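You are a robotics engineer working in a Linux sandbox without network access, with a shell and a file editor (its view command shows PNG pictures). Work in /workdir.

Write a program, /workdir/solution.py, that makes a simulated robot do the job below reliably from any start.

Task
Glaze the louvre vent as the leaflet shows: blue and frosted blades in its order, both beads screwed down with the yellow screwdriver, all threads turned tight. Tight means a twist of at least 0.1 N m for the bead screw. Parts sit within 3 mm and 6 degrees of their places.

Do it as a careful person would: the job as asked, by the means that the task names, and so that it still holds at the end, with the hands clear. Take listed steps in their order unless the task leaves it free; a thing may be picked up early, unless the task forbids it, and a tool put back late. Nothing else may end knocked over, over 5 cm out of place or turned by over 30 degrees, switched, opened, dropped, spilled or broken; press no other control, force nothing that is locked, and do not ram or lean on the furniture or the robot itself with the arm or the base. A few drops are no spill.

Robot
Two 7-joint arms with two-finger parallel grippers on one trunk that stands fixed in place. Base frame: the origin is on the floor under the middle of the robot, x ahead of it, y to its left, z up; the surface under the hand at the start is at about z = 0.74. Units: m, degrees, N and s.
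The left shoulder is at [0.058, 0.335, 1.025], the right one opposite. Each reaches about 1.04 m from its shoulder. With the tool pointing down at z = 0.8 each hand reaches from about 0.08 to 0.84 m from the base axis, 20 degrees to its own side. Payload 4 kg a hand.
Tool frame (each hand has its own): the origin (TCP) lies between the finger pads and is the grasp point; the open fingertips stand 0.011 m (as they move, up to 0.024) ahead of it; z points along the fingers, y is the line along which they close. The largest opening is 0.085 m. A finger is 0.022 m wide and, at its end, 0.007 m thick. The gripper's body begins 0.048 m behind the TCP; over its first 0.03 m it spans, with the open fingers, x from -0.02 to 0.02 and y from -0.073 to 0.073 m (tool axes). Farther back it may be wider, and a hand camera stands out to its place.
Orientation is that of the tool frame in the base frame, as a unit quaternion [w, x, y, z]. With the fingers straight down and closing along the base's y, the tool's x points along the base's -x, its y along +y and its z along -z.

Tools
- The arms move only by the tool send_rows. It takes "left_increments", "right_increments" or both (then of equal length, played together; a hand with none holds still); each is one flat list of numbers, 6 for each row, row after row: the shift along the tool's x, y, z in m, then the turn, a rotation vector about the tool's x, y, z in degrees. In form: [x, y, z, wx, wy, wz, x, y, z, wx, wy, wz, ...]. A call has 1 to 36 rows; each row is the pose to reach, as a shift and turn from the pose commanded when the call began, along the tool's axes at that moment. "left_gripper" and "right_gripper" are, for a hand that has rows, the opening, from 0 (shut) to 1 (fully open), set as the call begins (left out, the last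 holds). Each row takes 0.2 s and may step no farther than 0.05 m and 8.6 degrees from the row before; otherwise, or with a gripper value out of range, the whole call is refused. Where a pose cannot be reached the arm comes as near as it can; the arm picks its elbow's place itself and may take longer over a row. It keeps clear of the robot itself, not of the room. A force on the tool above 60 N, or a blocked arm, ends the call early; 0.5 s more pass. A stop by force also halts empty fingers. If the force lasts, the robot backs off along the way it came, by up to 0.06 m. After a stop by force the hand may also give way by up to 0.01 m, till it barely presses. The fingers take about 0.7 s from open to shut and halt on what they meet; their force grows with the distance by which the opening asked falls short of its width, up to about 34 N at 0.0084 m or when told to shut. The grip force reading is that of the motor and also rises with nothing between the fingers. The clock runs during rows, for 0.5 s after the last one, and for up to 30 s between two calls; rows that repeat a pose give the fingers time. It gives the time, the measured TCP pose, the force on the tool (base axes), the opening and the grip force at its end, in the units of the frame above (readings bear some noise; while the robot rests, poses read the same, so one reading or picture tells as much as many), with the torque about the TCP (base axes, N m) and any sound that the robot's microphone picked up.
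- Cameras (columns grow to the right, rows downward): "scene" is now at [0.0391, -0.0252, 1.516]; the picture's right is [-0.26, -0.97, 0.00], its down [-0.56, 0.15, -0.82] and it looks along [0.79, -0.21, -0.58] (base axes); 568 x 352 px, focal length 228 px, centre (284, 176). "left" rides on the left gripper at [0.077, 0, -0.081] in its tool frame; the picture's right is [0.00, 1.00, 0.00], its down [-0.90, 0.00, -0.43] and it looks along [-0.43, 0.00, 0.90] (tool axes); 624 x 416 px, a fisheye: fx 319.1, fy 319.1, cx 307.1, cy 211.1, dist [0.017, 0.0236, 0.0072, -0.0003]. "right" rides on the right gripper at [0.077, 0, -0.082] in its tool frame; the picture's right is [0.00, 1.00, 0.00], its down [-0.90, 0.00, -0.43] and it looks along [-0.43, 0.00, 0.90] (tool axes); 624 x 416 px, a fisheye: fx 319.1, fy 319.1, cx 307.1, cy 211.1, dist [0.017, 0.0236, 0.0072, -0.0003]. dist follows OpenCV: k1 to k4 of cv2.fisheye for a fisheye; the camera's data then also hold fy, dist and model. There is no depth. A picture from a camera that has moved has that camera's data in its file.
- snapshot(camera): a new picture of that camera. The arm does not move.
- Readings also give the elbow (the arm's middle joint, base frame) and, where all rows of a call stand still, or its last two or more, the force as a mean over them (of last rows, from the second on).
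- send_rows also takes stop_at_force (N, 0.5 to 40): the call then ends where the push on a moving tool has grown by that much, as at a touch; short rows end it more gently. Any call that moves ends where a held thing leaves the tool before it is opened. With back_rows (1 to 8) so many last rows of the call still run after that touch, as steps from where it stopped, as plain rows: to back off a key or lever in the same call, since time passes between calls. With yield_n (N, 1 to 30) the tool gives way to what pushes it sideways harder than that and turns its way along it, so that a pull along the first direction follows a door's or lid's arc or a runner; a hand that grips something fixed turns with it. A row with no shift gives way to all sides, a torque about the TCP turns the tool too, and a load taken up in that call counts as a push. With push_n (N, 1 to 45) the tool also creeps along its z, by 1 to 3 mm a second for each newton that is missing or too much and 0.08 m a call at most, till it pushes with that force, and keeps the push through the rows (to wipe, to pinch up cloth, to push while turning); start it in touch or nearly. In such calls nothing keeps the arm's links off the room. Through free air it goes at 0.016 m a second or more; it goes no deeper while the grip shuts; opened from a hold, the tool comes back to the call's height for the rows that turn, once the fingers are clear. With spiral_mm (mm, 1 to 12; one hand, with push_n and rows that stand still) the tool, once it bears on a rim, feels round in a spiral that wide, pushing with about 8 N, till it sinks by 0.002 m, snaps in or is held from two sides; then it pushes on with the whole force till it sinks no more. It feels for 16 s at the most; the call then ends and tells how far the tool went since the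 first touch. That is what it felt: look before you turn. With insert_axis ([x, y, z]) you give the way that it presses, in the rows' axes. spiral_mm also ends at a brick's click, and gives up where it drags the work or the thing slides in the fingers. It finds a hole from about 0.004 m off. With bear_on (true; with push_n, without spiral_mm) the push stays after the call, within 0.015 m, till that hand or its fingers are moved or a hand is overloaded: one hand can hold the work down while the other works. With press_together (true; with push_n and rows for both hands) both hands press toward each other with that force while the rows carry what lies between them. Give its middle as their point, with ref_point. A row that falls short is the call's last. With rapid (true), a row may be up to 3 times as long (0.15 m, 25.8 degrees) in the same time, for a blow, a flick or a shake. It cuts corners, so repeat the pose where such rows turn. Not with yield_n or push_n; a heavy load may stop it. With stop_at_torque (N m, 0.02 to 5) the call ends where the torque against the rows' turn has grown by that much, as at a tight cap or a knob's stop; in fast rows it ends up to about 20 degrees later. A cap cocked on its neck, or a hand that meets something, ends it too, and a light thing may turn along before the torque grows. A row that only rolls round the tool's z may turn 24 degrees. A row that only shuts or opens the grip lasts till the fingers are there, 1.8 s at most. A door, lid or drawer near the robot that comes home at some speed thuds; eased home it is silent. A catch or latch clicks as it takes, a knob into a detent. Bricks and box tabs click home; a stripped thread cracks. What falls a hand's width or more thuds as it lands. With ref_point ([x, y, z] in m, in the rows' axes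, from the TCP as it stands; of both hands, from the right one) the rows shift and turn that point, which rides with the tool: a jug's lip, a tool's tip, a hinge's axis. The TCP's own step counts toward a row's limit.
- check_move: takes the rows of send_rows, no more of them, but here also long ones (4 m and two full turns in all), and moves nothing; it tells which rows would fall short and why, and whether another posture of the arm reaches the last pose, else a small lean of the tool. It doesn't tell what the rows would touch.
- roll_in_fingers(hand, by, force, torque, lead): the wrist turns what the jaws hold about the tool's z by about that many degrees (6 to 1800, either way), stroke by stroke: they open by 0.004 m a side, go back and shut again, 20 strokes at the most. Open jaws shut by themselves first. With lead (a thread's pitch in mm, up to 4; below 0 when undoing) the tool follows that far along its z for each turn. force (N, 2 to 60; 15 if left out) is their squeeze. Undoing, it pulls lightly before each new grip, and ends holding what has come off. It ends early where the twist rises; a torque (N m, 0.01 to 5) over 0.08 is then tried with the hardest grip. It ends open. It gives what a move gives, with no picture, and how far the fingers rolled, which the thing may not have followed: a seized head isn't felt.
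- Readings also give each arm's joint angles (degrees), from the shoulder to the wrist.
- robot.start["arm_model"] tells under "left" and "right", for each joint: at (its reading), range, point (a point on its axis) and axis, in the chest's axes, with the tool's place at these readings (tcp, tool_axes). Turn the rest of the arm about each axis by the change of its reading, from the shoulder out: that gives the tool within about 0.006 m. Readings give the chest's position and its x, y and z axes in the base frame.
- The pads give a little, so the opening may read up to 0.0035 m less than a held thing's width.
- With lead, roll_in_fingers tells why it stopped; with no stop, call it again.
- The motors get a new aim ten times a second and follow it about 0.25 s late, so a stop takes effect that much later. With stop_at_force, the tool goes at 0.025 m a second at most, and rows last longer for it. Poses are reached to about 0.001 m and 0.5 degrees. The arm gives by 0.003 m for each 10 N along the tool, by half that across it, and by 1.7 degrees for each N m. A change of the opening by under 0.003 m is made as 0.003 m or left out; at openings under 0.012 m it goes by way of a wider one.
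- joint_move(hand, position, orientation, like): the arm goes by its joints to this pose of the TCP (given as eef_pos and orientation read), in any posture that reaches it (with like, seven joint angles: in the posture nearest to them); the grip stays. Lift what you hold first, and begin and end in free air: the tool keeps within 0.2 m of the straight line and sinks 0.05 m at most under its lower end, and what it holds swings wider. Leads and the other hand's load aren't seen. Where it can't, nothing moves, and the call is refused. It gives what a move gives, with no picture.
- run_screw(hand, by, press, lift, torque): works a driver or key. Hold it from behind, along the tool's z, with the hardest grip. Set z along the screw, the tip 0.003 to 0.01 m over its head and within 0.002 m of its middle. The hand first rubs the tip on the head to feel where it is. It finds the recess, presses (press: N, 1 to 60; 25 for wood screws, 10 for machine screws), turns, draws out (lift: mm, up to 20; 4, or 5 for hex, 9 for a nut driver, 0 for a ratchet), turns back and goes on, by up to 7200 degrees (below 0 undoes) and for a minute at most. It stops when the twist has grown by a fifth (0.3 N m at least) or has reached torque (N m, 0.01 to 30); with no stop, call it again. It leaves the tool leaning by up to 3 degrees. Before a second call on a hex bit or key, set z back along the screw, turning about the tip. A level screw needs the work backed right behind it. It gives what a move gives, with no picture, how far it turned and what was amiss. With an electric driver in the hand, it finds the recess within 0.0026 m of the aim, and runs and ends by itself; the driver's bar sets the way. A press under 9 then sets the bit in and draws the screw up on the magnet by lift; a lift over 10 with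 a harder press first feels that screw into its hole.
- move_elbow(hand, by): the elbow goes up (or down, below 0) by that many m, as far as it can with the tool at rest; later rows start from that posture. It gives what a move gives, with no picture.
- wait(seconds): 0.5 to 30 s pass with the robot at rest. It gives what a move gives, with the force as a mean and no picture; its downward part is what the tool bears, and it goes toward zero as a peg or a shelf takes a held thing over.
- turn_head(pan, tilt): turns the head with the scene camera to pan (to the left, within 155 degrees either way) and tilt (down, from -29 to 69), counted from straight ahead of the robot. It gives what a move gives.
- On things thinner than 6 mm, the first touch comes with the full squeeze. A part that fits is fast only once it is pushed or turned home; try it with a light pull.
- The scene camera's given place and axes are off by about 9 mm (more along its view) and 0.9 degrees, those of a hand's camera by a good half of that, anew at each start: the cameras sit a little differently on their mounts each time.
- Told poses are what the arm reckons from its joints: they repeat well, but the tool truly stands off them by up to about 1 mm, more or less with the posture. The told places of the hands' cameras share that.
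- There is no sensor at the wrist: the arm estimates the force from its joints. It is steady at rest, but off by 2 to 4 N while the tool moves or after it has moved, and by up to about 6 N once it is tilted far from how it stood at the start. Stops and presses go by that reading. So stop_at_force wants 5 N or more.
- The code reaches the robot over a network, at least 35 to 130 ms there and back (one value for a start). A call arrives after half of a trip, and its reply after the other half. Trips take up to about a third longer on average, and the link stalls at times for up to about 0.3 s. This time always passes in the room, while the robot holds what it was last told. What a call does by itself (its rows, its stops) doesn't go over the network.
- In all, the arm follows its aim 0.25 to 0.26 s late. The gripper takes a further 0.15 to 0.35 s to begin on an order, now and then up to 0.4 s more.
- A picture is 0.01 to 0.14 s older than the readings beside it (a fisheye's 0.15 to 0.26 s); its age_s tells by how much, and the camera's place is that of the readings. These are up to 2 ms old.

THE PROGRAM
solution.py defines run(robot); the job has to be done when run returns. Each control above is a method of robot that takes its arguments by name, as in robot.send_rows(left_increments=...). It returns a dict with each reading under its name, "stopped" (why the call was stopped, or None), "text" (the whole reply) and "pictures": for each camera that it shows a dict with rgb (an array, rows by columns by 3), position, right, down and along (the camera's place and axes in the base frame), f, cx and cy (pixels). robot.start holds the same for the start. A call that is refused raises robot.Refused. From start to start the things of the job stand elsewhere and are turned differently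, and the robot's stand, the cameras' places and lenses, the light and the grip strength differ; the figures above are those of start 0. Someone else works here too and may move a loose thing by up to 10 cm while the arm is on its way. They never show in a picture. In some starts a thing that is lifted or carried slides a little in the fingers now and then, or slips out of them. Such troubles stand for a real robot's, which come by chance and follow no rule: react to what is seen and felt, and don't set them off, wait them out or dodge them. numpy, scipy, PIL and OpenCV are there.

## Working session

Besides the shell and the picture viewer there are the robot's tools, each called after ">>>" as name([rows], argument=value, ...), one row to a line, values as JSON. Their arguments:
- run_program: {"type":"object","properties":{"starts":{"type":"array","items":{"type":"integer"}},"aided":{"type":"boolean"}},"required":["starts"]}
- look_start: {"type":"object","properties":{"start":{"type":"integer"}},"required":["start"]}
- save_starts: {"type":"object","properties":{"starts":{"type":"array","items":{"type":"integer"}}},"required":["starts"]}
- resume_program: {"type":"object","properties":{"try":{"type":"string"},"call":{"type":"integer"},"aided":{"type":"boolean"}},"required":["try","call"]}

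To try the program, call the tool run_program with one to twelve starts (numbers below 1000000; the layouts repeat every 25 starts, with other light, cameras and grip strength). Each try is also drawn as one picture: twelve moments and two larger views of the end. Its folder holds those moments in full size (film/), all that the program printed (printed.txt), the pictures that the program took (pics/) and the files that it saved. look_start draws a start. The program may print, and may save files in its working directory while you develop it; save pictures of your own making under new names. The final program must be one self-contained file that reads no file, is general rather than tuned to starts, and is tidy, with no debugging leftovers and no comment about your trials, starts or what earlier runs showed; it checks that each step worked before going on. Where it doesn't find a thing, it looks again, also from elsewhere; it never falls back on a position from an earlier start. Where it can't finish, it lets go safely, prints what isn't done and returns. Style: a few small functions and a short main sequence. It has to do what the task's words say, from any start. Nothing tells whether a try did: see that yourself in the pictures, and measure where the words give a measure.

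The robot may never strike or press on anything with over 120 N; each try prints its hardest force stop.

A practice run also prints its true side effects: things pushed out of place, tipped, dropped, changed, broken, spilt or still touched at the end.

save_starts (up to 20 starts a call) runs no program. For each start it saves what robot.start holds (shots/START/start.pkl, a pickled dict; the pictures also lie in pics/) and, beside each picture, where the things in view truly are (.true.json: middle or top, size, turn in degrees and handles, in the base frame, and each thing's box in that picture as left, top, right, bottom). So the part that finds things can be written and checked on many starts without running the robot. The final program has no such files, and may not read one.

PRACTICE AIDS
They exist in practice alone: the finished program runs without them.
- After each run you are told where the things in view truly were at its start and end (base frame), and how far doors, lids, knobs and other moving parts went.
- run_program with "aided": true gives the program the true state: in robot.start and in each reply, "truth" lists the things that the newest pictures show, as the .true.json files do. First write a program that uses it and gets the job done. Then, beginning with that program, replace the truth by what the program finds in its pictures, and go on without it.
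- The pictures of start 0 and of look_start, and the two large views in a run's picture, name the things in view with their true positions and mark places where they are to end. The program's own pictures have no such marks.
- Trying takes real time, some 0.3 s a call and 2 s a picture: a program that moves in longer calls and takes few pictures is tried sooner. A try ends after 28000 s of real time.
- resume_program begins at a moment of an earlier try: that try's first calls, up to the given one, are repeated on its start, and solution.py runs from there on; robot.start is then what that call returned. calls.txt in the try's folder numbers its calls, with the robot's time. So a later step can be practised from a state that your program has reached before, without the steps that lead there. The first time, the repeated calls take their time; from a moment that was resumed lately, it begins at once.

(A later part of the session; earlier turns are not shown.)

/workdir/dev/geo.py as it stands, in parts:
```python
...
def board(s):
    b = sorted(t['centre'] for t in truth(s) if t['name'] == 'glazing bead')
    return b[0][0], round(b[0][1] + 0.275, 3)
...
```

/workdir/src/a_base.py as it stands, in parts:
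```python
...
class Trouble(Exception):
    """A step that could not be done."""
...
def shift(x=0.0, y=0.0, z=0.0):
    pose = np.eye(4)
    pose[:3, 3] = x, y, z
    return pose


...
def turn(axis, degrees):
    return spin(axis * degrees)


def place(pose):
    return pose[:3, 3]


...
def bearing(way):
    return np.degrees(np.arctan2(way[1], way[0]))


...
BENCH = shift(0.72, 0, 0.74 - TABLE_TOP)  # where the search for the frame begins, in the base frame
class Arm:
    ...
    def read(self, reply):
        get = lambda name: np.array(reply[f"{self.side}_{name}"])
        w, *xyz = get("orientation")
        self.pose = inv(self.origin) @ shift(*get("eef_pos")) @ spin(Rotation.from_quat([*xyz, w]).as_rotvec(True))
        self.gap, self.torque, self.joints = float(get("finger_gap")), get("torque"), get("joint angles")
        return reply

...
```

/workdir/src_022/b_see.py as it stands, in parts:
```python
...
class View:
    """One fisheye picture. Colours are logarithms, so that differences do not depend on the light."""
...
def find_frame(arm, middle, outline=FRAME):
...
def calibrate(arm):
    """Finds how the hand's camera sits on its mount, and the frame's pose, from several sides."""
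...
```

View /workdir/pics/b.png

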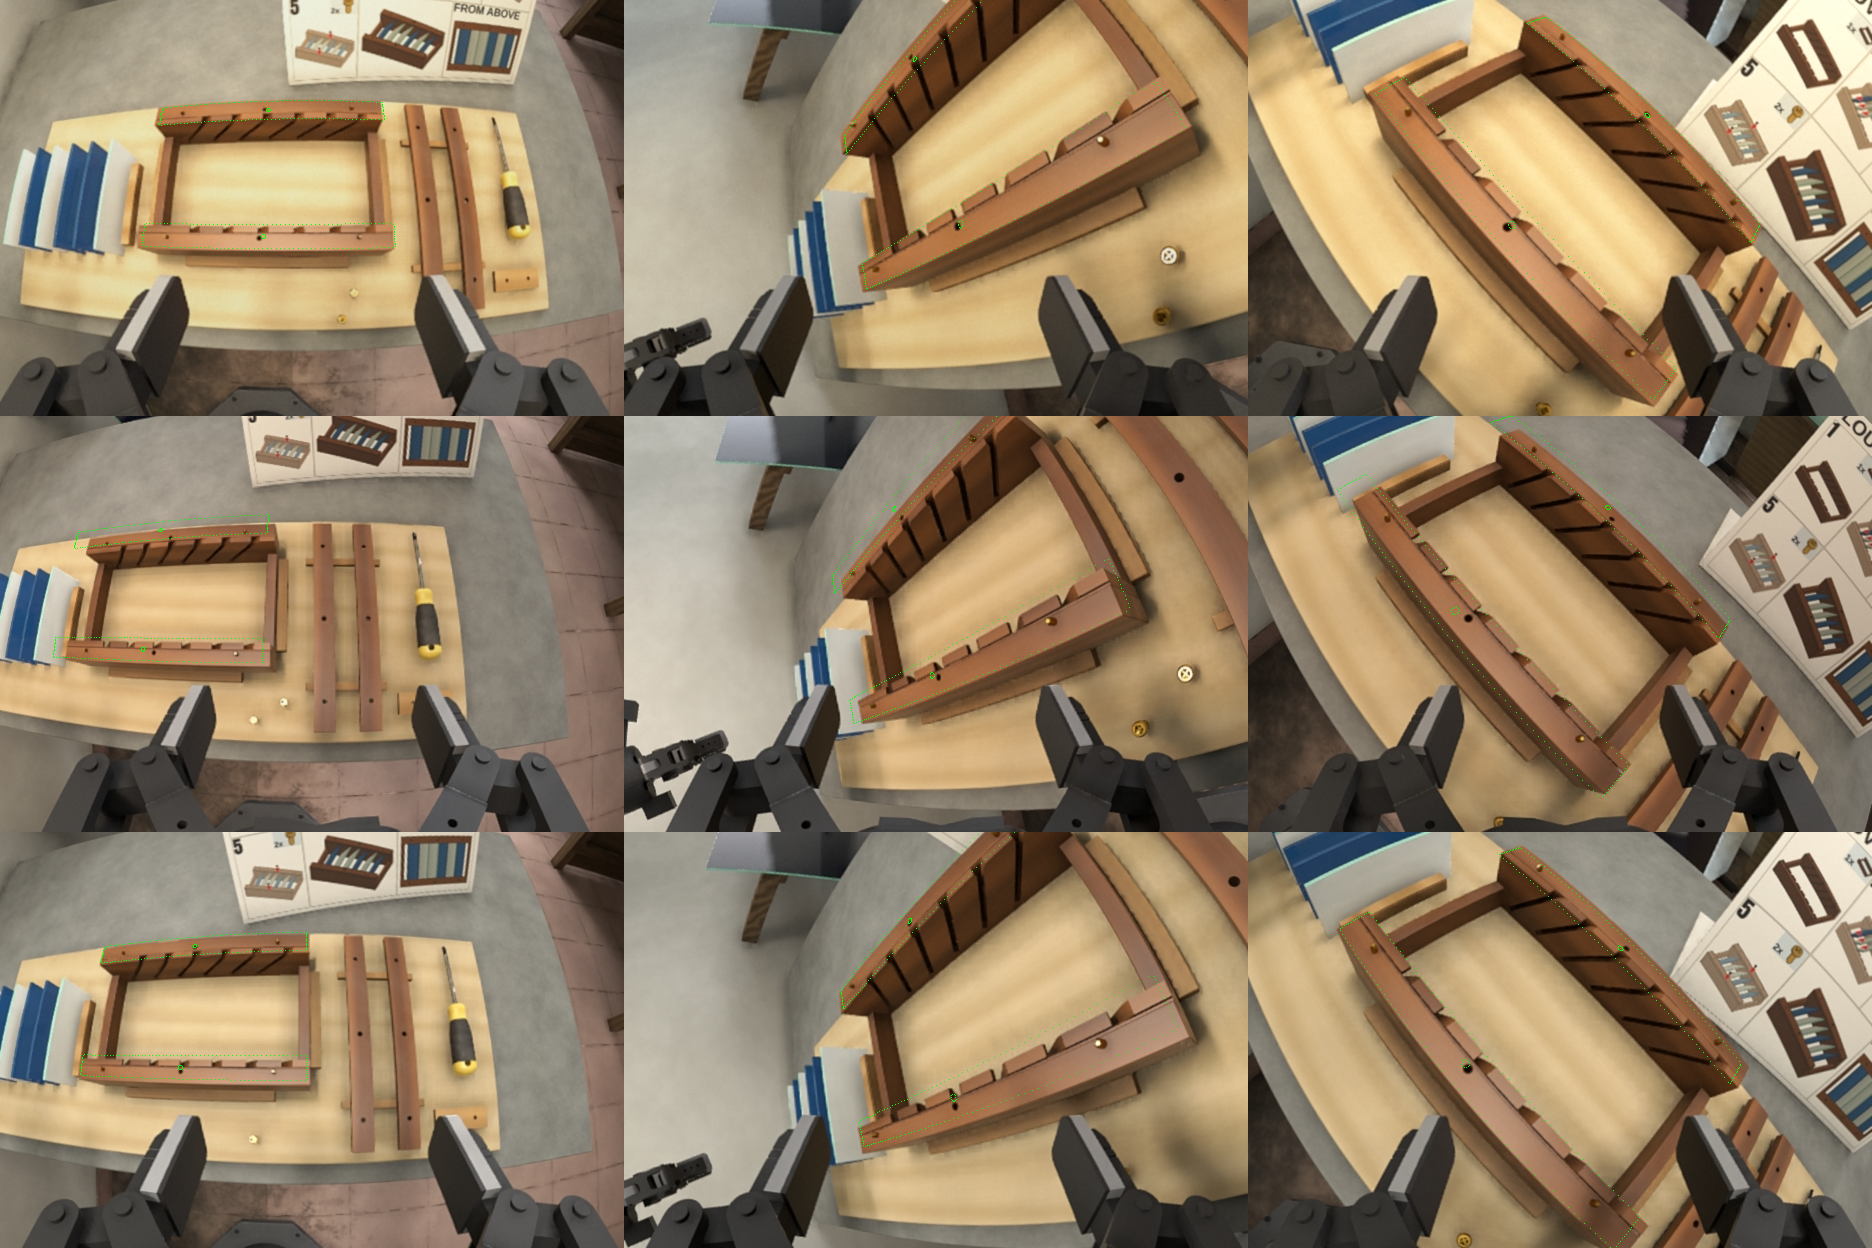

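```bash
cd /workdir; nproc; cat > dev/cal3.py <<'E'
exec(open('/workdir/dev/lib.py').read())
from multiprocessing import Pool
cv2.setNumThreads(1)
data=pickle.load(open('/workdir/dev/cal.pkl','rb'))
class A:
    def __init__(s,pics,origin,side): s.p=list(pics); s.origin=origin; s.mount=np.eye(4); s.side=side; s.sign=1; s.log=None
    def look_from(s,*a,**k):
        if not s.p: raise Trouble('no more')
        p=s.p.pop(0); return View({**p,'rgb':cv2.imdecode(p['rgb'],1)},s.origin,s.mount)
    def rebase(s,f): s.origin=s.origin@f
LOG=[]
def note(*a): LOG.append(a)
def one(run_):
    n=int(run_.split('start')[1])%25; bx,by=board(n)[:2]; F=shift(bx+0.025,by,0.819); rec=data[run_]
    R=[p for i,c,p in rec if c=='right']; L=[p for i,c,p in rec if c=='left']; s=run_.ljust(12); t=time.time()
    try:
        f=find_frame(A(R[:1],BENCH,'right'),np.eye(4)); e=inv(F)@BENCH@f; s+=' find %.2f %5.1f %5.1f'%(LOG[-1][1],*place(e)[:2]*1000)
    except Trouble as x: s+=' find FAIL'
    s+=' %.1fs'%(time.time()-t)
    rng=np.random.default_rng(n)
    for side,P in(('right',R[1:6]),('left',L[:5])):
        s+=' | '
        for k in range(int(sys.argv[1])):
            a=A(P,F@shift(*rng.uniform(-1,1,2)*float(sys.argv[2]))@turn(Z,rng.uniform(-1,1)),side); t=time.time()
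            try: calibrate(a); e=inv(F)@a.origin; s+='[%d %.2f %4.1f %4.1f %5.2f]'%(LOG[-1][2],LOG[-1][3],*place(e)[:2]*1000,bearing(e[:,0]))
            except Trouble as x: s+='[FAIL]'
    return s+' %.1fs'%(time.time()-t)
with Pool(8) as p:
    for s in p.imap(one,list(data)): print(s)
E
OMP_NUM_THREADS=1 python dev/cal3.py 2 0.015
```

```text
2
021_start1   find 0.52  -7.9   0.5 4.0s | [29 0.56 -0.2 -1.2 -0.29][29 0.54 -0.2 -1.3 -0.29] | [29 0.39 -0.5 -0.7 -0.26][29 0.37 -0.4 -0.8 -0.34] 30.3s
021_start11  find 0.49  -3.5   1.8 4.1s | [29 0.43  1.4 -0.7 -0.13][29 0.40  1.4 -0.7 -0.09] | [29 0.54 -1.3 -0.4 -0.26][29 0.57 -1.3 -0.3 -0.36] 30.1s
021_start16  find 0.53  -0.8   3.9 4.1s | [29 0.36  0.8 -1.1  0.06][29 0.38  0.8 -1.1  0.02] | [29 0.66 -0.6 -0.4 -0.20][29 0.62 -0.5 -0.4 -0.12] 30.5s
021_start4   find 0.48  -1.6   2.0 4.0s | [29 0.58  1.6  0.4 -0.00][29 0.50  1.6  0.4 -0.05] | [29 0.41 -0.0 -1.1 -0.29][29 0.44  0.0 -1.1 -0.37] 30.2s
022_start1   find 0.52  -7.6   0.5 4.1s | [29 0.60 -0.1 -1.3 -0.62][29 0.57  0.1 -1.2 -0.47] | [29 0.32  0.2 -0.8 -0.29][FAIL] 31.4s
022_start11  find 0.49  -3.5   1.7 4.1s | [29 0.44  0.8 -1.5 -0.14][29 0.40  0.8 -1.4 -0.17] | [29 0.40 -0.7 -0.6 -0.12][29 0.37 -0.7 -0.5 -0.10] 30.3s
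022_start13  find 0.47   3.5   3.9 4.1s | [29 0.41 -0.2  0.1  0.20][29 0.43 -0.2  0.1  0.23] | [29 0.59 -0.4 -1.0 -0.23][29 0.52 -0.6 -1.0 -0.19] 30.1s
022_start18  find 0.49   1.3   5.3 4.1s | [29 0.49  0.8 -0.7 -0.35][29 0.54  0.9 -0.7 -0.33] | [29 0.59 -0.1 -0.1 -0.38][29 0.55 -0.0 -0.1 -0.15] 29.9s
022_start22  find 0.49  -0.2   1.0 4.2s | [29 0.58  1.0 -0.5  0.12][29 0.59  1.0 -0.5  0.19] | [29 0.51 -0.1 -0.4 -0.81][29 0.55 -0.1 -0.4 -0.79] 31.1s
022_start4   find 0.46  -1.7   1.7 4.2s | [29 0.51  1.4  0.9 -0.03][29 0.50  1.5  0.9 -0.03] | [29 0.48  0.2 -1.7  0.52][29 0.51  0.1 -1.8  0.48] 31.0s
022_start7   find 0.44   0.0   4.4 4.1s | [29 0.43  0.1  0.2 -0.18][29 0.46  0.1  0.2 -0.16] | [29 0.64  0.8  0.6 -0.33][29 0.62  0.7  0.6 -0.42] 29.6s
022_start9   find 0.37   9.9  -8.4 4.2s | [29 0.50  1.0  0.3 -0.07][29 0.47  1.0  0.3 -0.08] | [29 0.42  1.2  0.5  0.01][29 0.40  1.2  0.5  0.03] 30.2s
027_start27  find 0.52   4.2  10.5 4.2s | [29 0.41  0.4  0.3 -0.17][29 0.41  0.4  0.2 -0.20] | [29 0.32 -0.2 -0.1 -0.16][29 0.36 -0.2 -0.1 -0.17] 30.5s
027_start28  find 0.46   0.3  -1.6 4.1s | [29 0.41 -0.0  0.2  0.08][29 0.36 -0.1  0.2 -0.01] | [29 0.44 -1.1 -0.9 -0.29][29 0.42 -1.0 -0.9 -0.33] 30.1s
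027_start30  find 0.40   0.3  -2.6 4.2s | [29 0.65  2.0  1.0  0.11][29 0.63  2.1  1.0  0.08] | [29 0.48  0.1  0.6 -0.32][29 0.47  0.2  0.6 -0.33] 30.5s
027_start33  find 0.35 -13.9 -25.2 4.1s | [29 0.32 -0.5 -1.7 -0.35][29 0.37 -0.5 -1.7 -0.32] | [29 0.28  0.8 -0.8 -0.41][29 0.27  0.7 -0.7 -0.37] 29.9s
027_start35  find 0.43  -2.7   6.0 4.6s | [29 0.38 -0.1 -0.5 -0.11][29 0.33 -0.1 -0.5 -0.11] | [29 0.56 -2.5  0.8  0.18][29 0.53 -2.5  0.8  0.17] 28.0s
027_start37  find 0.37  -4.6   2.9 4.5s | [29 0.30 -0.3  0.3  0.21][29 0.35 -0.3  0.3  0.24] | [29 0.45  0.7 -0.2  0.13][29 0.42  0.6 -0.2  0.09] 28.5s
027_start39  find 0.45  -1.2  -2.4 4.5s | [29 0.34  0.7 -0.2 -0.01][29 0.41  0.7 -0.2 -0.03] | [29 0.31  1.7  0.2 -0.01][29 0.37  1.7  0.2 -0.04] 28.7s
027_start40  find 0.37   1.5  -3.3 4.5s | [29 0.31  0.1 -0.2 -0.15][29 0.33  0.1 -0.2 -0.13] | [29 0.43 -0.6  0.2 -0.24][29 0.47 -0.6  0.3 -0.23] 28.9s
027_start42  find 0.49   2.7  -5.6 4.4s | [29 0.30 -0.1 -1.0  0.01][29 0.29 -0.1 -0.9  0.02] | [29 0.39 -0.3 -0.9 -0.41][29 0.35 -0.4 -0.8 -0.42] 28.5s
027_start44  find 0.43  -0.1   1.0 4.4s | [29 0.28 -0.9  0.8  0.20][29 0.29 -0.9  0.9  0.25] | [29 0.61  0.8  1.5  0.04][26 1.43  3.9  8.6  0.02] 28.3s
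027_start45  find 0.37 -29.0  12.3 4.4s | [29 0.29  0.4  0.0 -0.18][29 0.34  0.4  0.1 -0.17] | [29 0.37  0.5 -0.7 -0.25][29 0.29  0.4 -0.6 -0.24] 28.2s
027_start48  find 0.42  -3.7  -3.1 4.2s | [29 0.81  2.4  1.4  1.49][29 0.77  2.3  1.5  1.47] | [29 0.88 -0.6  0.0 -0.05][29 0.81 -0.9 -0.0 -0.18] 25.2s
```

```bash
cd /workdir; ls; wc -l src/*; cat b.sh; cat src/a_base.py src/b_see.py
```

```text
__pycache__
b.sh
build.sh
dev
notes.txt
pics
runs
shots
solution.py
src
src_021
src_022
start0
tab.py
  272 src/a_base.py
  252 src/b_see.py
  110 src/c_blades.py
  113 src/d_beads.py
   47 src/dev_wrap.py
  180 src/e_screws.py
  198 src/f_driver.py
   58 src/g_main.py
   47 src/t_flip.py
   21 src/t_main.py
   48 src/t_noblades.py
   13 src/t_survey.py
 1359 total
#!/bin/bash
./build.sh "${1:-None}" a_base.py b_see.py c_blades.py d_beads.py e_screws.py f_driver.py ${2:-g_main.py}
"""Glazes the louvre vent: six blades in the leaflet's order, two beads and two screws.

Poses are 4 x 4 matrices, in m and degrees. The job's own axes sit at the middle of the louvre
frame, on top of its stiles: x away from the robot, y to its left, z up.
"""
import itertools

import cv2
import numpy as np
from numpy.linalg import inv, norm
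from scipy.optimize import least_squares
from scipy.spatial.transform import Rotation

X, Y, Z = np.eye(3)
DOWN = np.diag([1.0, -1.0, -1.0, 1.0])  # fingers down, camera on the far side
OPEN = 0.085
FINGER_CORNER = np.array([-0.011, 0, 0.0245])  # from the TCP, with the jaws nearly shut

# The kit, in the job's axes.
BOARD_TOP, TABLE_TOP = -0.064, -0.079
STILE = 0.082  # x of each stile's middle line, with its screw hole and pins
FAR, NEAR = 1, -1  # the sides of the frame
BEAD_TOP = 0.010
SCREW_LENGTH = 0.018


class Trouble(Exception):
    """A step that could not be done."""


# ---------------------------------------------------------------- poses

def shift(x=0.0, y=0.0, z=0.0):
    pose = np.eye(4)
    pose[:3, 3] = x, y, z
    return pose


def spin(rotvec):
    pose = np.eye(4)
    pose[:3, :3] = Rotation.from_rotvec(rotvec, degrees=True).as_matrix()
    return pose


def turn(axis, degrees):
    return spin(axis * degrees)


def place(pose):
    return pose[:3, 3]


def rotvec(pose):
    return Rotation.from_matrix(pose[:3, :3]).as_rotvec(degrees=True)


def bearing(way):
    return np.degrees(np.arctan2(way[1], way[0]))


def carry(pose, points):
    return np.asarray(points, float) @ pose[:3, :3].T + place(pose)


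def raised(pose, height):
    return shift(z=height) @ pose


def ground(x, y):
    """The height of what a loose thing would lie on there."""
    if abs(x) < 0.096 and abs(y) < 0.15:
        return BEAD_TOP
    return BOARD_TOP if abs(x + 0.025) < 0.165 and abs(y) < 0.42 else TABLE_TOP


def slanted(pitch):
    """Fingers down, then tipped forward by pitch."""
    return turn(Y, -pitch) @ DOWN


def gaze(distance, yaw=0.0, roll=0.0, lean=0.0, dip=8.0):
    """The tool pose from which its camera sees the origin, dip degrees above the picture's middle."""
    camera = turn(Z, yaw) @ turn(X, roll) @ slanted(lean) @ shift(z=-distance) @ turn(Y, -dip)
    return camera @ turn(Y, 25.5) @ shift(-0.077, 0, 0.082)


def between(start, goal, step, swing):
    """Evenly spaced poses after start, up to goal."""
    way, twist = place(goal) - place(start), rotvec(inv(start) @ goal)
    count = int(max(norm(way) / step, norm(twist) / swing)) + 1
    return [shift(*way * k / count) @ start @ spin(twist * k / count) for k in range(1, count + 1)]


# ---------------------------------------------------------------- arms

BENCH = shift(0.72, 0, 0.74 - TABLE_TOP)  # where the search for the frame begins, in the base frame


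class Arm:
    """One arm with its camera. It counts poses from origin, which becomes the job's axes."""

    def __init__(self, robot, side):
        self.robot, self.side = robot, side
        self.sign = 1 if side == "left" else -1
        self.origin = np.eye(4)
        self.mount = np.eye(4)  # the camera's true pose in the axes of its told one
        model = robot.start["arm_model"][side]
        joints = np.array(model["point"])
        self.shoulder = joints[1] + robot.start["chest position"]
        self.links = norm(np.diff([*joints[1::2], model["tcp"]], axis=0), axis=1)
        self.read(robot.start)
        self.aim, self.opening, self.source = self.pose, OPEN, None
        self.rebase(BENCH)
        self.rest = shift(-0.08, 0.3 * self.sign, 0.16) @ slanted(18)

    def read(self, reply):
        get = lambda name: np.array(reply[f"{self.side}_{name}"])
        w, *xyz = get("orientation")
        self.pose = inv(self.origin) @ shift(*get("eef_pos")) @ spin(Rotation.from_quat([*xyz, w]).as_rotvec(True))
        self.gap, self.torque, self.joints = float(get("finger_gap")), get("torque"), get("joint angles")
        return reply

    def rebase(self, frame):
        self.origin, self.shoulder = self.origin @ frame, carry(inv(frame), self.shoulder)
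        self.pose, self.aim = inv(frame) @ self.pose, inv(frame) @ self.aim

    def send(self, poses, grip=None, **options):
        """Plays the poses on from the last aim. Returns why the call was stopped, if it was."""
        if grip is not None:
            self.opening, options[f"{self.side}_gripper"] = grip, grip / OPEN
        for first in range(0, len(poses), 36):
            steps = [inv(self.aim) @ pose for pose in poses[first:first + 36]]
            options[f"{self.side}_increments"] = [float(v) for s in steps for v in (*place(s), *rotvec(s))]
            stopped = self.read(self.robot.send_rows(**options))["stopped"]
            self.aim = self.pose if stopped else self.aim @ steps[-1]
            if stopped:
                return stopped

    def glide(self, *goals, step=0.045, grip=None, rest=0, **options):
        poses = [self.aim]
        for goal in goals:
            poses += between(poses[-1], goal, step, 8.4)
        return self.send(poses[1:] + poses[-1:] * rest, grip, **options)

    def go(self, *goals, **options):
        """Moves through free air, and makes sure of arriving."""
        for _ in range(3):
            self.aim = self.pose
            stopped = self.glide(*goals, **options)
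            if stopped:
                raise Trouble(stopped)
            miss, goals = inv(self.pose) @ goals[-1], goals[-1:]
            if norm(place(miss)) < 0.005 and norm(rotvec(miss)) < 2.5:
                return
            note("MISS", self.side, place(miss), rotvec(miss), self.joints)
        raise Trouble(f"the {self.side} hand cannot reach its place")

    def grip(self, width):
        self.send([self.aim], width)

    @property
    def holding(self):
        return self.opening == 0 and self.gap > 0.002

    def expect(self, thing, width, slack=0.0025):
        """Makes sure that the shut jaws hold something of that width."""
        if abs(self.gap - width) > slack:
            note("GAP", self.gap)
            raise Trouble(f"the {self.side} hand does not hold the {thing}")

    def take(self, thing, width):
        self.source = self.aim
        self.grip(0)
        self.expect(thing, width)

    def lift(self, height):
        self.go(raised(self.pose, height), step=0.025)

    def look(self):
        picture = self.robot.snapshot(camera=self.side)["pictures"][self.side]
        return View(picture, self.origin, self.mount)

    def look_from(self, *goals, **options):
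        self.go(*goals, rest=3, **options)
        return self.look()

    def reach(self, pose):
        """From the shoulder to the wrist, with the tool at pose."""
        return carry(pose, [0, 0, -self.links[2]]) - self.shoulder

    def posture(self, pose, swivel):
        """Joint angles for a pose, with the elbow swung outward from the top by swivel."""
        upper, fore, _ = self.links
        wrist = self.origin[:3, :3] @ self.reach(pose)
        along = wrist / norm(wrist)
        up = Z - along * along[2]
        up = carry(turn(along, -self.sign * swivel), up / norm(up))
        ahead = (upper ** 2 - fore ** 2 + wrist @ wrist) / (2 * norm(wrist))
        elbow = ahead * along + np.sqrt(max(upper ** 2 - ahead ** 2, 1e-4)) * up
        first, second = elbow / norm(elbow), (wrist - elbow) / norm(wrist - elbow)
        hinge = np.cross(first, second) / norm(np.cross(first, second))
        axes = [np.column_stack([np.cross(hinge, link), hinge, link]) for link in (first, second)]
        euler = lambda matrix: Rotation.from_matrix(matrix).as_euler("ZYZ", degrees=True)
        angles = np.r_[euler(axes[0]), np.degrees(np.arccos(first @ second)),
                       euler(axes[1].T @ (self.origin @ pose)[:3, :3] * [-1, -1, 1])]
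        if abs(angles[4]) > 100:
            angles[4:] = angles[4] + 180, -angles[5], angles[6] + 180
        return (angles * [-self.sign, 1, self.sign, 1, self.sign, 1, self.sign] + 180) % 360 - 180

    def plain(self, pose):
        """Both elbows lean right, away from the wall, unless the last joint would then be near its stop."""
        postures = [self.posture(pose, -self.sign * swivel) for swivel in (30, 15, 45, 0, 60, -15, -30)]
        return min(postures, key=lambda angles: max(abs(angles[6]), 160))

    def jump(self, pose):
        """Goes to pose by the joints. Returns whether the robot found a way."""
        goal = self.origin @ pose
        x, y, z, w = Rotation.from_matrix(goal[:3, :3]).as_quat().tolist()
        try:
            self.read(self.robot.joint_move(hand=self.side, position=place(goal).tolist(), orientation=[w, x, y, z],
                                            like=self.plain(pose).tolist()))
        except self.robot.Refused:
            return False
        self.aim = self.pose
        return True

    def settle(self, pose):
        """Takes up a plain posture, whatever twist the arm was in."""
        if self.jump(pose):
            return
        if self.joints[5] < 0:  # a wrist that is bent back is first brought in line with the arm
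            self.go(shift(*place(self.pose)) @ turn(Z, bearing(self.reach(self.pose))) @ slanted(80))
            if self.jump(pose):
                return
        self.roll_joint(self.plain(pose)[6])
        self.go(pose)

    def roll_joint(self, angle):
        """Rolls the tool till the last joint stands at that angle."""
        roll = self.sign * (angle - self.joints[6])
        self.go(self.pose @ turn(Z, roll / 2), self.pose @ turn(Z, roll))

    def lift_elbow(self):
        self.read(self.robot.move_elbow(hand=self.side, by=0.3))
        self.aim = self.pose

    def standoff(self, pose):
        """High over pose and within easy reach, where the hand is free to swing round."""
        out = self.reach(pose) * [1, 1, 0]
        return shift(*Z * (0.25 - pose[2, 3]) - out * max(0, 1 - 0.5 / norm(out))) @ pose

    def rise(self):
        self.aim = self.pose
        self.glide(raised(self.pose, max(0.03, 0.11 - self.pose[2, 3])), self.standoff(self.pose), step=0.03)

    def park(self):
        self.go(self.rest)
        self.settle(self.rest)

    def withdraw(self):
        """Rises clear of the work from any pose, puts back what it holds and goes to its rest."""
        self.rise()
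        if self.holding and self.source is not None:
            self.settle(self.standoff(self.rest))
            self.settle(self.standoff(self.source))
            self.glide(raised(self.source, 0.11), raised(self.source, 0.02))
            self.glide(raised(self.source, -0.006), step=0.004, stop_at_force=6)
            self.grip(self.gap + 0.016)
            self.rise()
        self.settle(self.rest)


# ---------------------------------------------------------------- seeing

class View:
    """One fisheye picture. Colours are logarithms, so that differences do not depend on the light."""

    def __init__(self, picture, origin, mount):
        axes = Rotation.from_matrix(np.transpose([picture["right"], picture["down"], picture["along"]]))
        self.told = inv(origin) @ shift(*picture["position"]) @ spin(axes.as_rotvec(True))
        self.pose = self.told @ mount
        self.focus = np.array([picture["f"], picture["fy"]])
        self.centre = np.array([picture["cx"], picture["cy"]])
        self.lens = [*picture["dist"][::-1], 1.0]
        self.image = np.log(cv2.GaussianBlur(picture["rgb"].astype(np.float32), (0, 0), 0.6) + 10)

    def project(self, points):
        local = carry(inv(self.pose), points)
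        radius = np.hypot(local[..., :1], local[..., 1:2]) + 1e-12
        angle = np.arctan2(radius, local[..., 2:])
        return self.centre + self.focus * local[..., :2] / radius * angle * np.polyval(self.lens, angle ** 2)

    def colour(self, points):
        """The colours at a two-dimensional array of points; NaN outside the picture."""
        pixels = self.project(points).astype(np.float32)
        return cv2.remap(self.image, pixels, None, cv2.INTER_LINEAR, borderValue=(np.nan,) * 3)

    def flatten(self, pose, xs, ys):
        """The picture laid on the x-y plane of pose."""
        x, y = np.meshgrid(xs, ys)
        return self.colour(carry(pose, np.stack([x, y, 0 * x], axis=-1)))


def redness(colour):
    return colour[..., 0] - colour[..., 1]


def blueness(colour):
    return colour[..., 2] - colour[..., 0]


def yellowness(colour):
    return 2 * colour[..., 1] - colour[..., 0] - colour[..., 2]


def line(start, end, outward, room, pitch=0.005):
    """Outline samples (point, outward normal, room to either side) along a straight edge."""
    count = int(norm(np.subtract(end, start)) / pitch) + 1
    return [[*np.add(start, np.subtract(end, start) * (k + 0.5) / count), *outward, room] for k in range(count)]


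def hole(x, y, z=0.0, radius=0.0025):
    angles = np.linspace(0, 2 * np.pi, 12, endpoint=False)
    return [[x + radius * c, y + radius * s, z, -c, -s, 0, radius] for c, s in zip(np.cos(angles), np.sin(angles))]


def rectangle(x, y, length, width, z=0.0):
    """The outline of a rectangle about (x, y); its short sides are sampled more densely."""
    (x0, x1), (y0, y1) = (x - length / 2, x + length / 2), (y - width / 2, y + width / 2)
    room = min(length, width) / 2
    along, across = np.clip([length / 14, width / 14], 0.0008, 0.005)
    return (line((x0, y0, z), (x0, y1, z), -X, room, across) + line((x1, y0, z), (x1, y1, z), X, room, across)
            + line((x0, y0, z), (x1, y0, z), -Y, room, along) + line((x0, y1, z), (x1, y1, z), Y, room, along))


def any_edge(inside, outside):
    return np.tanh(norm(inside - outside, axis=-1) / 0.5)


def red_edge(inside, outside):
    return 0.5 * any_edge(inside, outside) + np.tanh((redness(inside) - redness(outside)) / 0.25)


def glass_edge(inside, outside):
    return np.tanh((blueness(inside) - blueness(outside)) / 0.5)


def edge_of(colour):
    """The contrast across the edge of a thing of that colour."""
    return lambda inside, outside: (0.5 * any_edge(inside, outside)
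                                    + any_edge(outside, colour) - any_edge(inside, colour))


def fit(view, pose, outline, spans, contrast=any_edge, coarse=0.002, fine=0.00015):
    """Slides an outline along x, y and z and turns it about z, by up to spans, till the picture shows
    the most contrast across it. Returns the pose and that contrast."""
    outline, spans = np.array(outline), np.array(spans, float)
    points, normals, room = outline[:, :3], outline[:, 3:6], outline[:, 6:]
    pixel = norm(carry(pose, points.mean(axis=0)) - place(view.pose)) / view.focus[0]
    scale = np.array([1, 1, 2, np.degrees(1 / norm(points, axis=1).max())])
    step = coarse
    while True:
        counts = np.ceil(spans / scale / step)
        *shifts, turns = [np.linspace(-s, s, 2 * int(n) + 1) for s, n in zip(spans, counts)]
        offsets = np.array(list(itertools.product(*shifts))) @ pose[:3, :3].T
        width = np.minimum(max(step, 1.2 * pixel), room)
        sides = points - normals * width, points + normals * width
        scores = np.array([np.nan_to_num(contrast(*[view.colour(carry(pose @ turn(Z, t), side) + offsets[:, None])
                                                    for side in sides])).mean(axis=1) for t in turns])
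        which, where = np.unravel_index(np.argmax(scores), scores.shape)
        pose = shift(*offsets[where]) @ pose @ turn(Z, turns[which])
        if step <= fine:
            return pose, scores.max()
        spans, step = np.minimum(spans, scale * step * 0.99), step / 3


def best(findings):
    return max(findings, key=lambda finding: finding[1])


def cylinder(radius, top, bottom):
    angles = np.linspace(0, 2 * np.pi, 20, endpoint=False)
    return np.array([[radius * np.cos(a), radius * np.sin(a), z] for a in angles for z in (top, bottom)])


def brass(image, grain):
    """How much yellower than its surroundings each pixel is, from 0 to 1."""
    yellow = np.nan_to_num(yellowness(image))
    around = cv2.morphologyEx(cv2.GaussianBlur(yellow, (0, 0), 0.0007 / grain), cv2.MORPH_OPEN,
                              np.ones((int(0.008 / grain) * 2 + 1,) * 2))
    return np.clip((yellow - around - 0.05) / 0.4, 0, 1)


def glare(image, grain):
    """How near each pixel is to the brightest ones, from 0 to 1."""
    green = np.nan_to_num(image[..., 1])
    return np.clip((green - np.percentile(green, 99.5) + 0.22) / 0.14, 0, 1)


def locate(views, plane, parts, turns, reach, feature=brass, hidden=(), grain=0.00025, rim=0.002):
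    """Slides the silhouette of some convex parts, turned in each of the given ways, over the x-y plane
    till the feature is strongest within it and weakest on a rim round it. Returns pose and contrast.
    Hidden parts count neither way."""
    half = int((max(norm(part, axis=1).max() for part in parts) * 1.2 + 2 * rim) / grain)
    slide = int(reach / grain)
    steps = np.arange(-half - slide, half + slide + 1) * grain
    images = [np.float32(feature(view.flatten(plane, steps, steps), grain)) for view in views]
    disc = cv2.getStructuringElement(cv2.MORPH_ELLIPSE, (int(rim / grain) * 2 + 1,) * 2)

    def silhouette(view, pose, shapes):
        eye, mask = place(inv(plane) @ view.pose), np.zeros((2 * half + 1,) * 2, np.uint8)
        for points in (carry(pose, shape) for shape in shapes):
            flat = eye[:2] + (points[:, :2] - eye[:2]) * eye[2] / (eye[2] - points[:, 2:])
            cv2.fillConvexPoly(mask, cv2.convexHull(np.int32((flat / grain + half) * 8)), 1, shift=3)
        return mask

    def scores(view, image, pose):
        inside = silhouette(view, pose, parts)
        around = cv2.dilate(inside, disc) > inside | silhouette(view, pose, hidden)
        return cv2.matchTemplate(image, np.float32(inside / inside.sum() - around / around.sum()), cv2.TM_CCORR)

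    maps = np.array([np.mean([scores(*seen, pose) for seen in zip(views, images)], axis=0) for pose in turns])
    which, row, column = np.unravel_index(np.argmax(maps), maps.shape)
    return plane @ shift((column - slide) * grain, (row - slide) * grain) @ turns[which], maps.max()


# ---------------------------------------------------------------- frame and leaflet

def stile(side, top=0.0):
    return rectangle(side * STILE, 0, 0.028, 0.3, top) + 2 * hole(side * STILE, 0, top)


FRAME = stile(NEAR) + stile(FAR)


def frame_marks():
    """The frame's screw holes and stile ends, each with its outline about it."""
    for x in (-STILE, STILE):
        yield (x, 0, 0), hole(0, 0)
        for end in (-1, 1):
            sides = [line((s * 0.014, 0, 0), (s * 0.014, -end * 0.02, 0), s * X, 0.01, 0.002) for s in (-1, 1)]
            yield (x, end * 0.15, 0), sides[0] + sides[1] + line((-0.013, 0, 0), (0.013, 0, 0), end * Y, 0.01, 0.0015)


def find_frame(arm, middle, outline=FRAME):
    for y, lean in ((-0.15, 22), (0.0, 25), (-0.35, 15)):
        below = middle @ shift(y=y)
        view = arm.look_from(below @ gaze(0.38, lean=lean), grip=OPEN)
        frame, _ = fit(view, below, outline[::3], (0.2, 0.35, 0, 20), red_edge, coarse=0.011, fine=0.004)
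        frame, score = fit(view, frame, outline, (0.008, 0.008, 0, 2), red_edge)
        note("frame", score, place(frame), bearing(frame[:, 0]))
        if score > 0.3:
            return frame
    raise Trouble("the frame is nowhere in sight")


def calibrate(arm):
    """Finds how the hand's camera sits on its mount, and the frame's pose, from several sides."""
    sights = ((0.27, 0, 15, 15), (0.25, -20, 50, 12), (0.25, 55, 10, 25), (0.23, 45, -15, 30), (0.27, 5, 10, 48))
    views = [arm.look_from(gaze(distance, -arm.sign * yaw, -arm.sign * roll, lean), grip=OPEN)
             for distance, yaw, roll, lean in sights]
    unpack = lambda v: (shift(*v[:3] / 1000) @ spin(v[3:6]), shift(*v[6:8] / 1000) @ turn(Z, v[8]))
    doubt = np.array([6, 6, 6, 0.7, 0.7, 0.7, 20, 20, 2])

    def errors(values):
        mount, frame = unpack(values)
        for view in views:
            view.pose = view.told @ mount
        misses = [view.project(carry(frame, mark)) - pixel for view, mark, pixel in seen]
        return np.r_[np.ravel(misses) / 0.7, values / doubt]

    values = np.zeros(9)
    for span in (0.012, 0.003):
        seen = []
        for view in views:
            frame, _ = fit(view, unpack(values)[1], FRAME, (span, span, span, 1), red_edge)
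            for mark, outline in frame_marks():
                spot, score = fit(view, frame @ shift(*mark), outline, (0.003, 0.003, 0, 0), coarse=0.001)
                if score > 0.3:
                    seen.append((view, mark, view.project(place(spot))))
        if len(seen) < 12:
            raise Trouble(f"the {arm.side} camera does not see the frame clearly")
        values = least_squares(errors, values, loss="cauchy").x
        miss = np.median(np.abs(errors(values)[:-9]))
    if miss > 2:
        raise Trouble(f"the {arm.side} camera's views of the frame disagree")
    arm.mount, frame = unpack(values)
    arm.rebase(frame)
    note("calibrate", arm.side, len(seen), miss, values, place(arm.origin), bearing(arm.origin[:, 0]))


def panel_order(image):
    """Which blades are blue, left to right, in the leaflet's view from above; None if it is not there."""
    image = cv2.blur(np.nan_to_num(image), (3, 3))
    ink = image - cv2.morphologyEx(image, cv2.MORPH_CLOSE, np.ones((131, 131)))
    dark = ink[..., 1] < -0.55
    blue, brown = dark & (blueness(ink) > 0.3), dark & (redness(ink) > 0.12)
    mask = cv2.morphologyEx(np.uint8(blue | brown), cv2.MORPH_CLOSE, np.ones((11, 3)))
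    for contour in cv2.findContours(mask, cv2.RETR_LIST, cv2.CHAIN_APPROX_SIMPLE)[0]:
        hull = cv2.convexHull(contour)[:, 0]
        corners = np.float32([hull[np.argmax(hull @ way)] for way in ((-1, -1), (1, -1), (1, 1), (-1, 1))])
        if not 3000 < cv2.contourArea(corners) < 50000:
            continue
        warp = cv2.getPerspectiveTransform(corners, np.float32([(0, 0), (100, 0), (100, 50), (0, 50)]))
        panel = cv2.warpPerspective(np.float32(np.dstack([blue, brown])), warp, (100, 50))
        stripes = np.array([panel[14:36, x - 3:x + 4].mean(axis=(0, 1)) for x in (13, 28, 43, 57, 72, 87)])
        order = stripes[:, 0] > 0.5
        rails = min(panel[2:5, 10:90, 1].mean(), panel[45:48, 10:90, 1].mean())
        if rails > 0.7 and np.abs(stripes[:, 0] - order).max() < 0.25 and order.sum() == 3:
            return order.tolist()


def read_leaflet(arm):
    for y, yaw in ((-0.25, 0), (-0.15, -25), (-0.15, 20), (-0.3, -20), (0.0, 30)):
        sheet = shift(-0.03, y, 0) @ turn(Z, yaw) @ shift(0.36, 0, 0.02)
        view = arm.look_from(sheet @ gaze(0.40, lean=55, dip=10), grip=OPEN)
        upright = sheet @ turn(Y, 15) @ turn(Z, -90) @ turn(X, -90)
        order = panel_order(view.flatten(upright, np.arange(-0.45, 0.45, 0.001), np.arange(-0.2, 0.3, 0.001)))
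        note("leaflet", order)
        if order:
            return order
    raise Trouble("the leaflet cannot be read")
```

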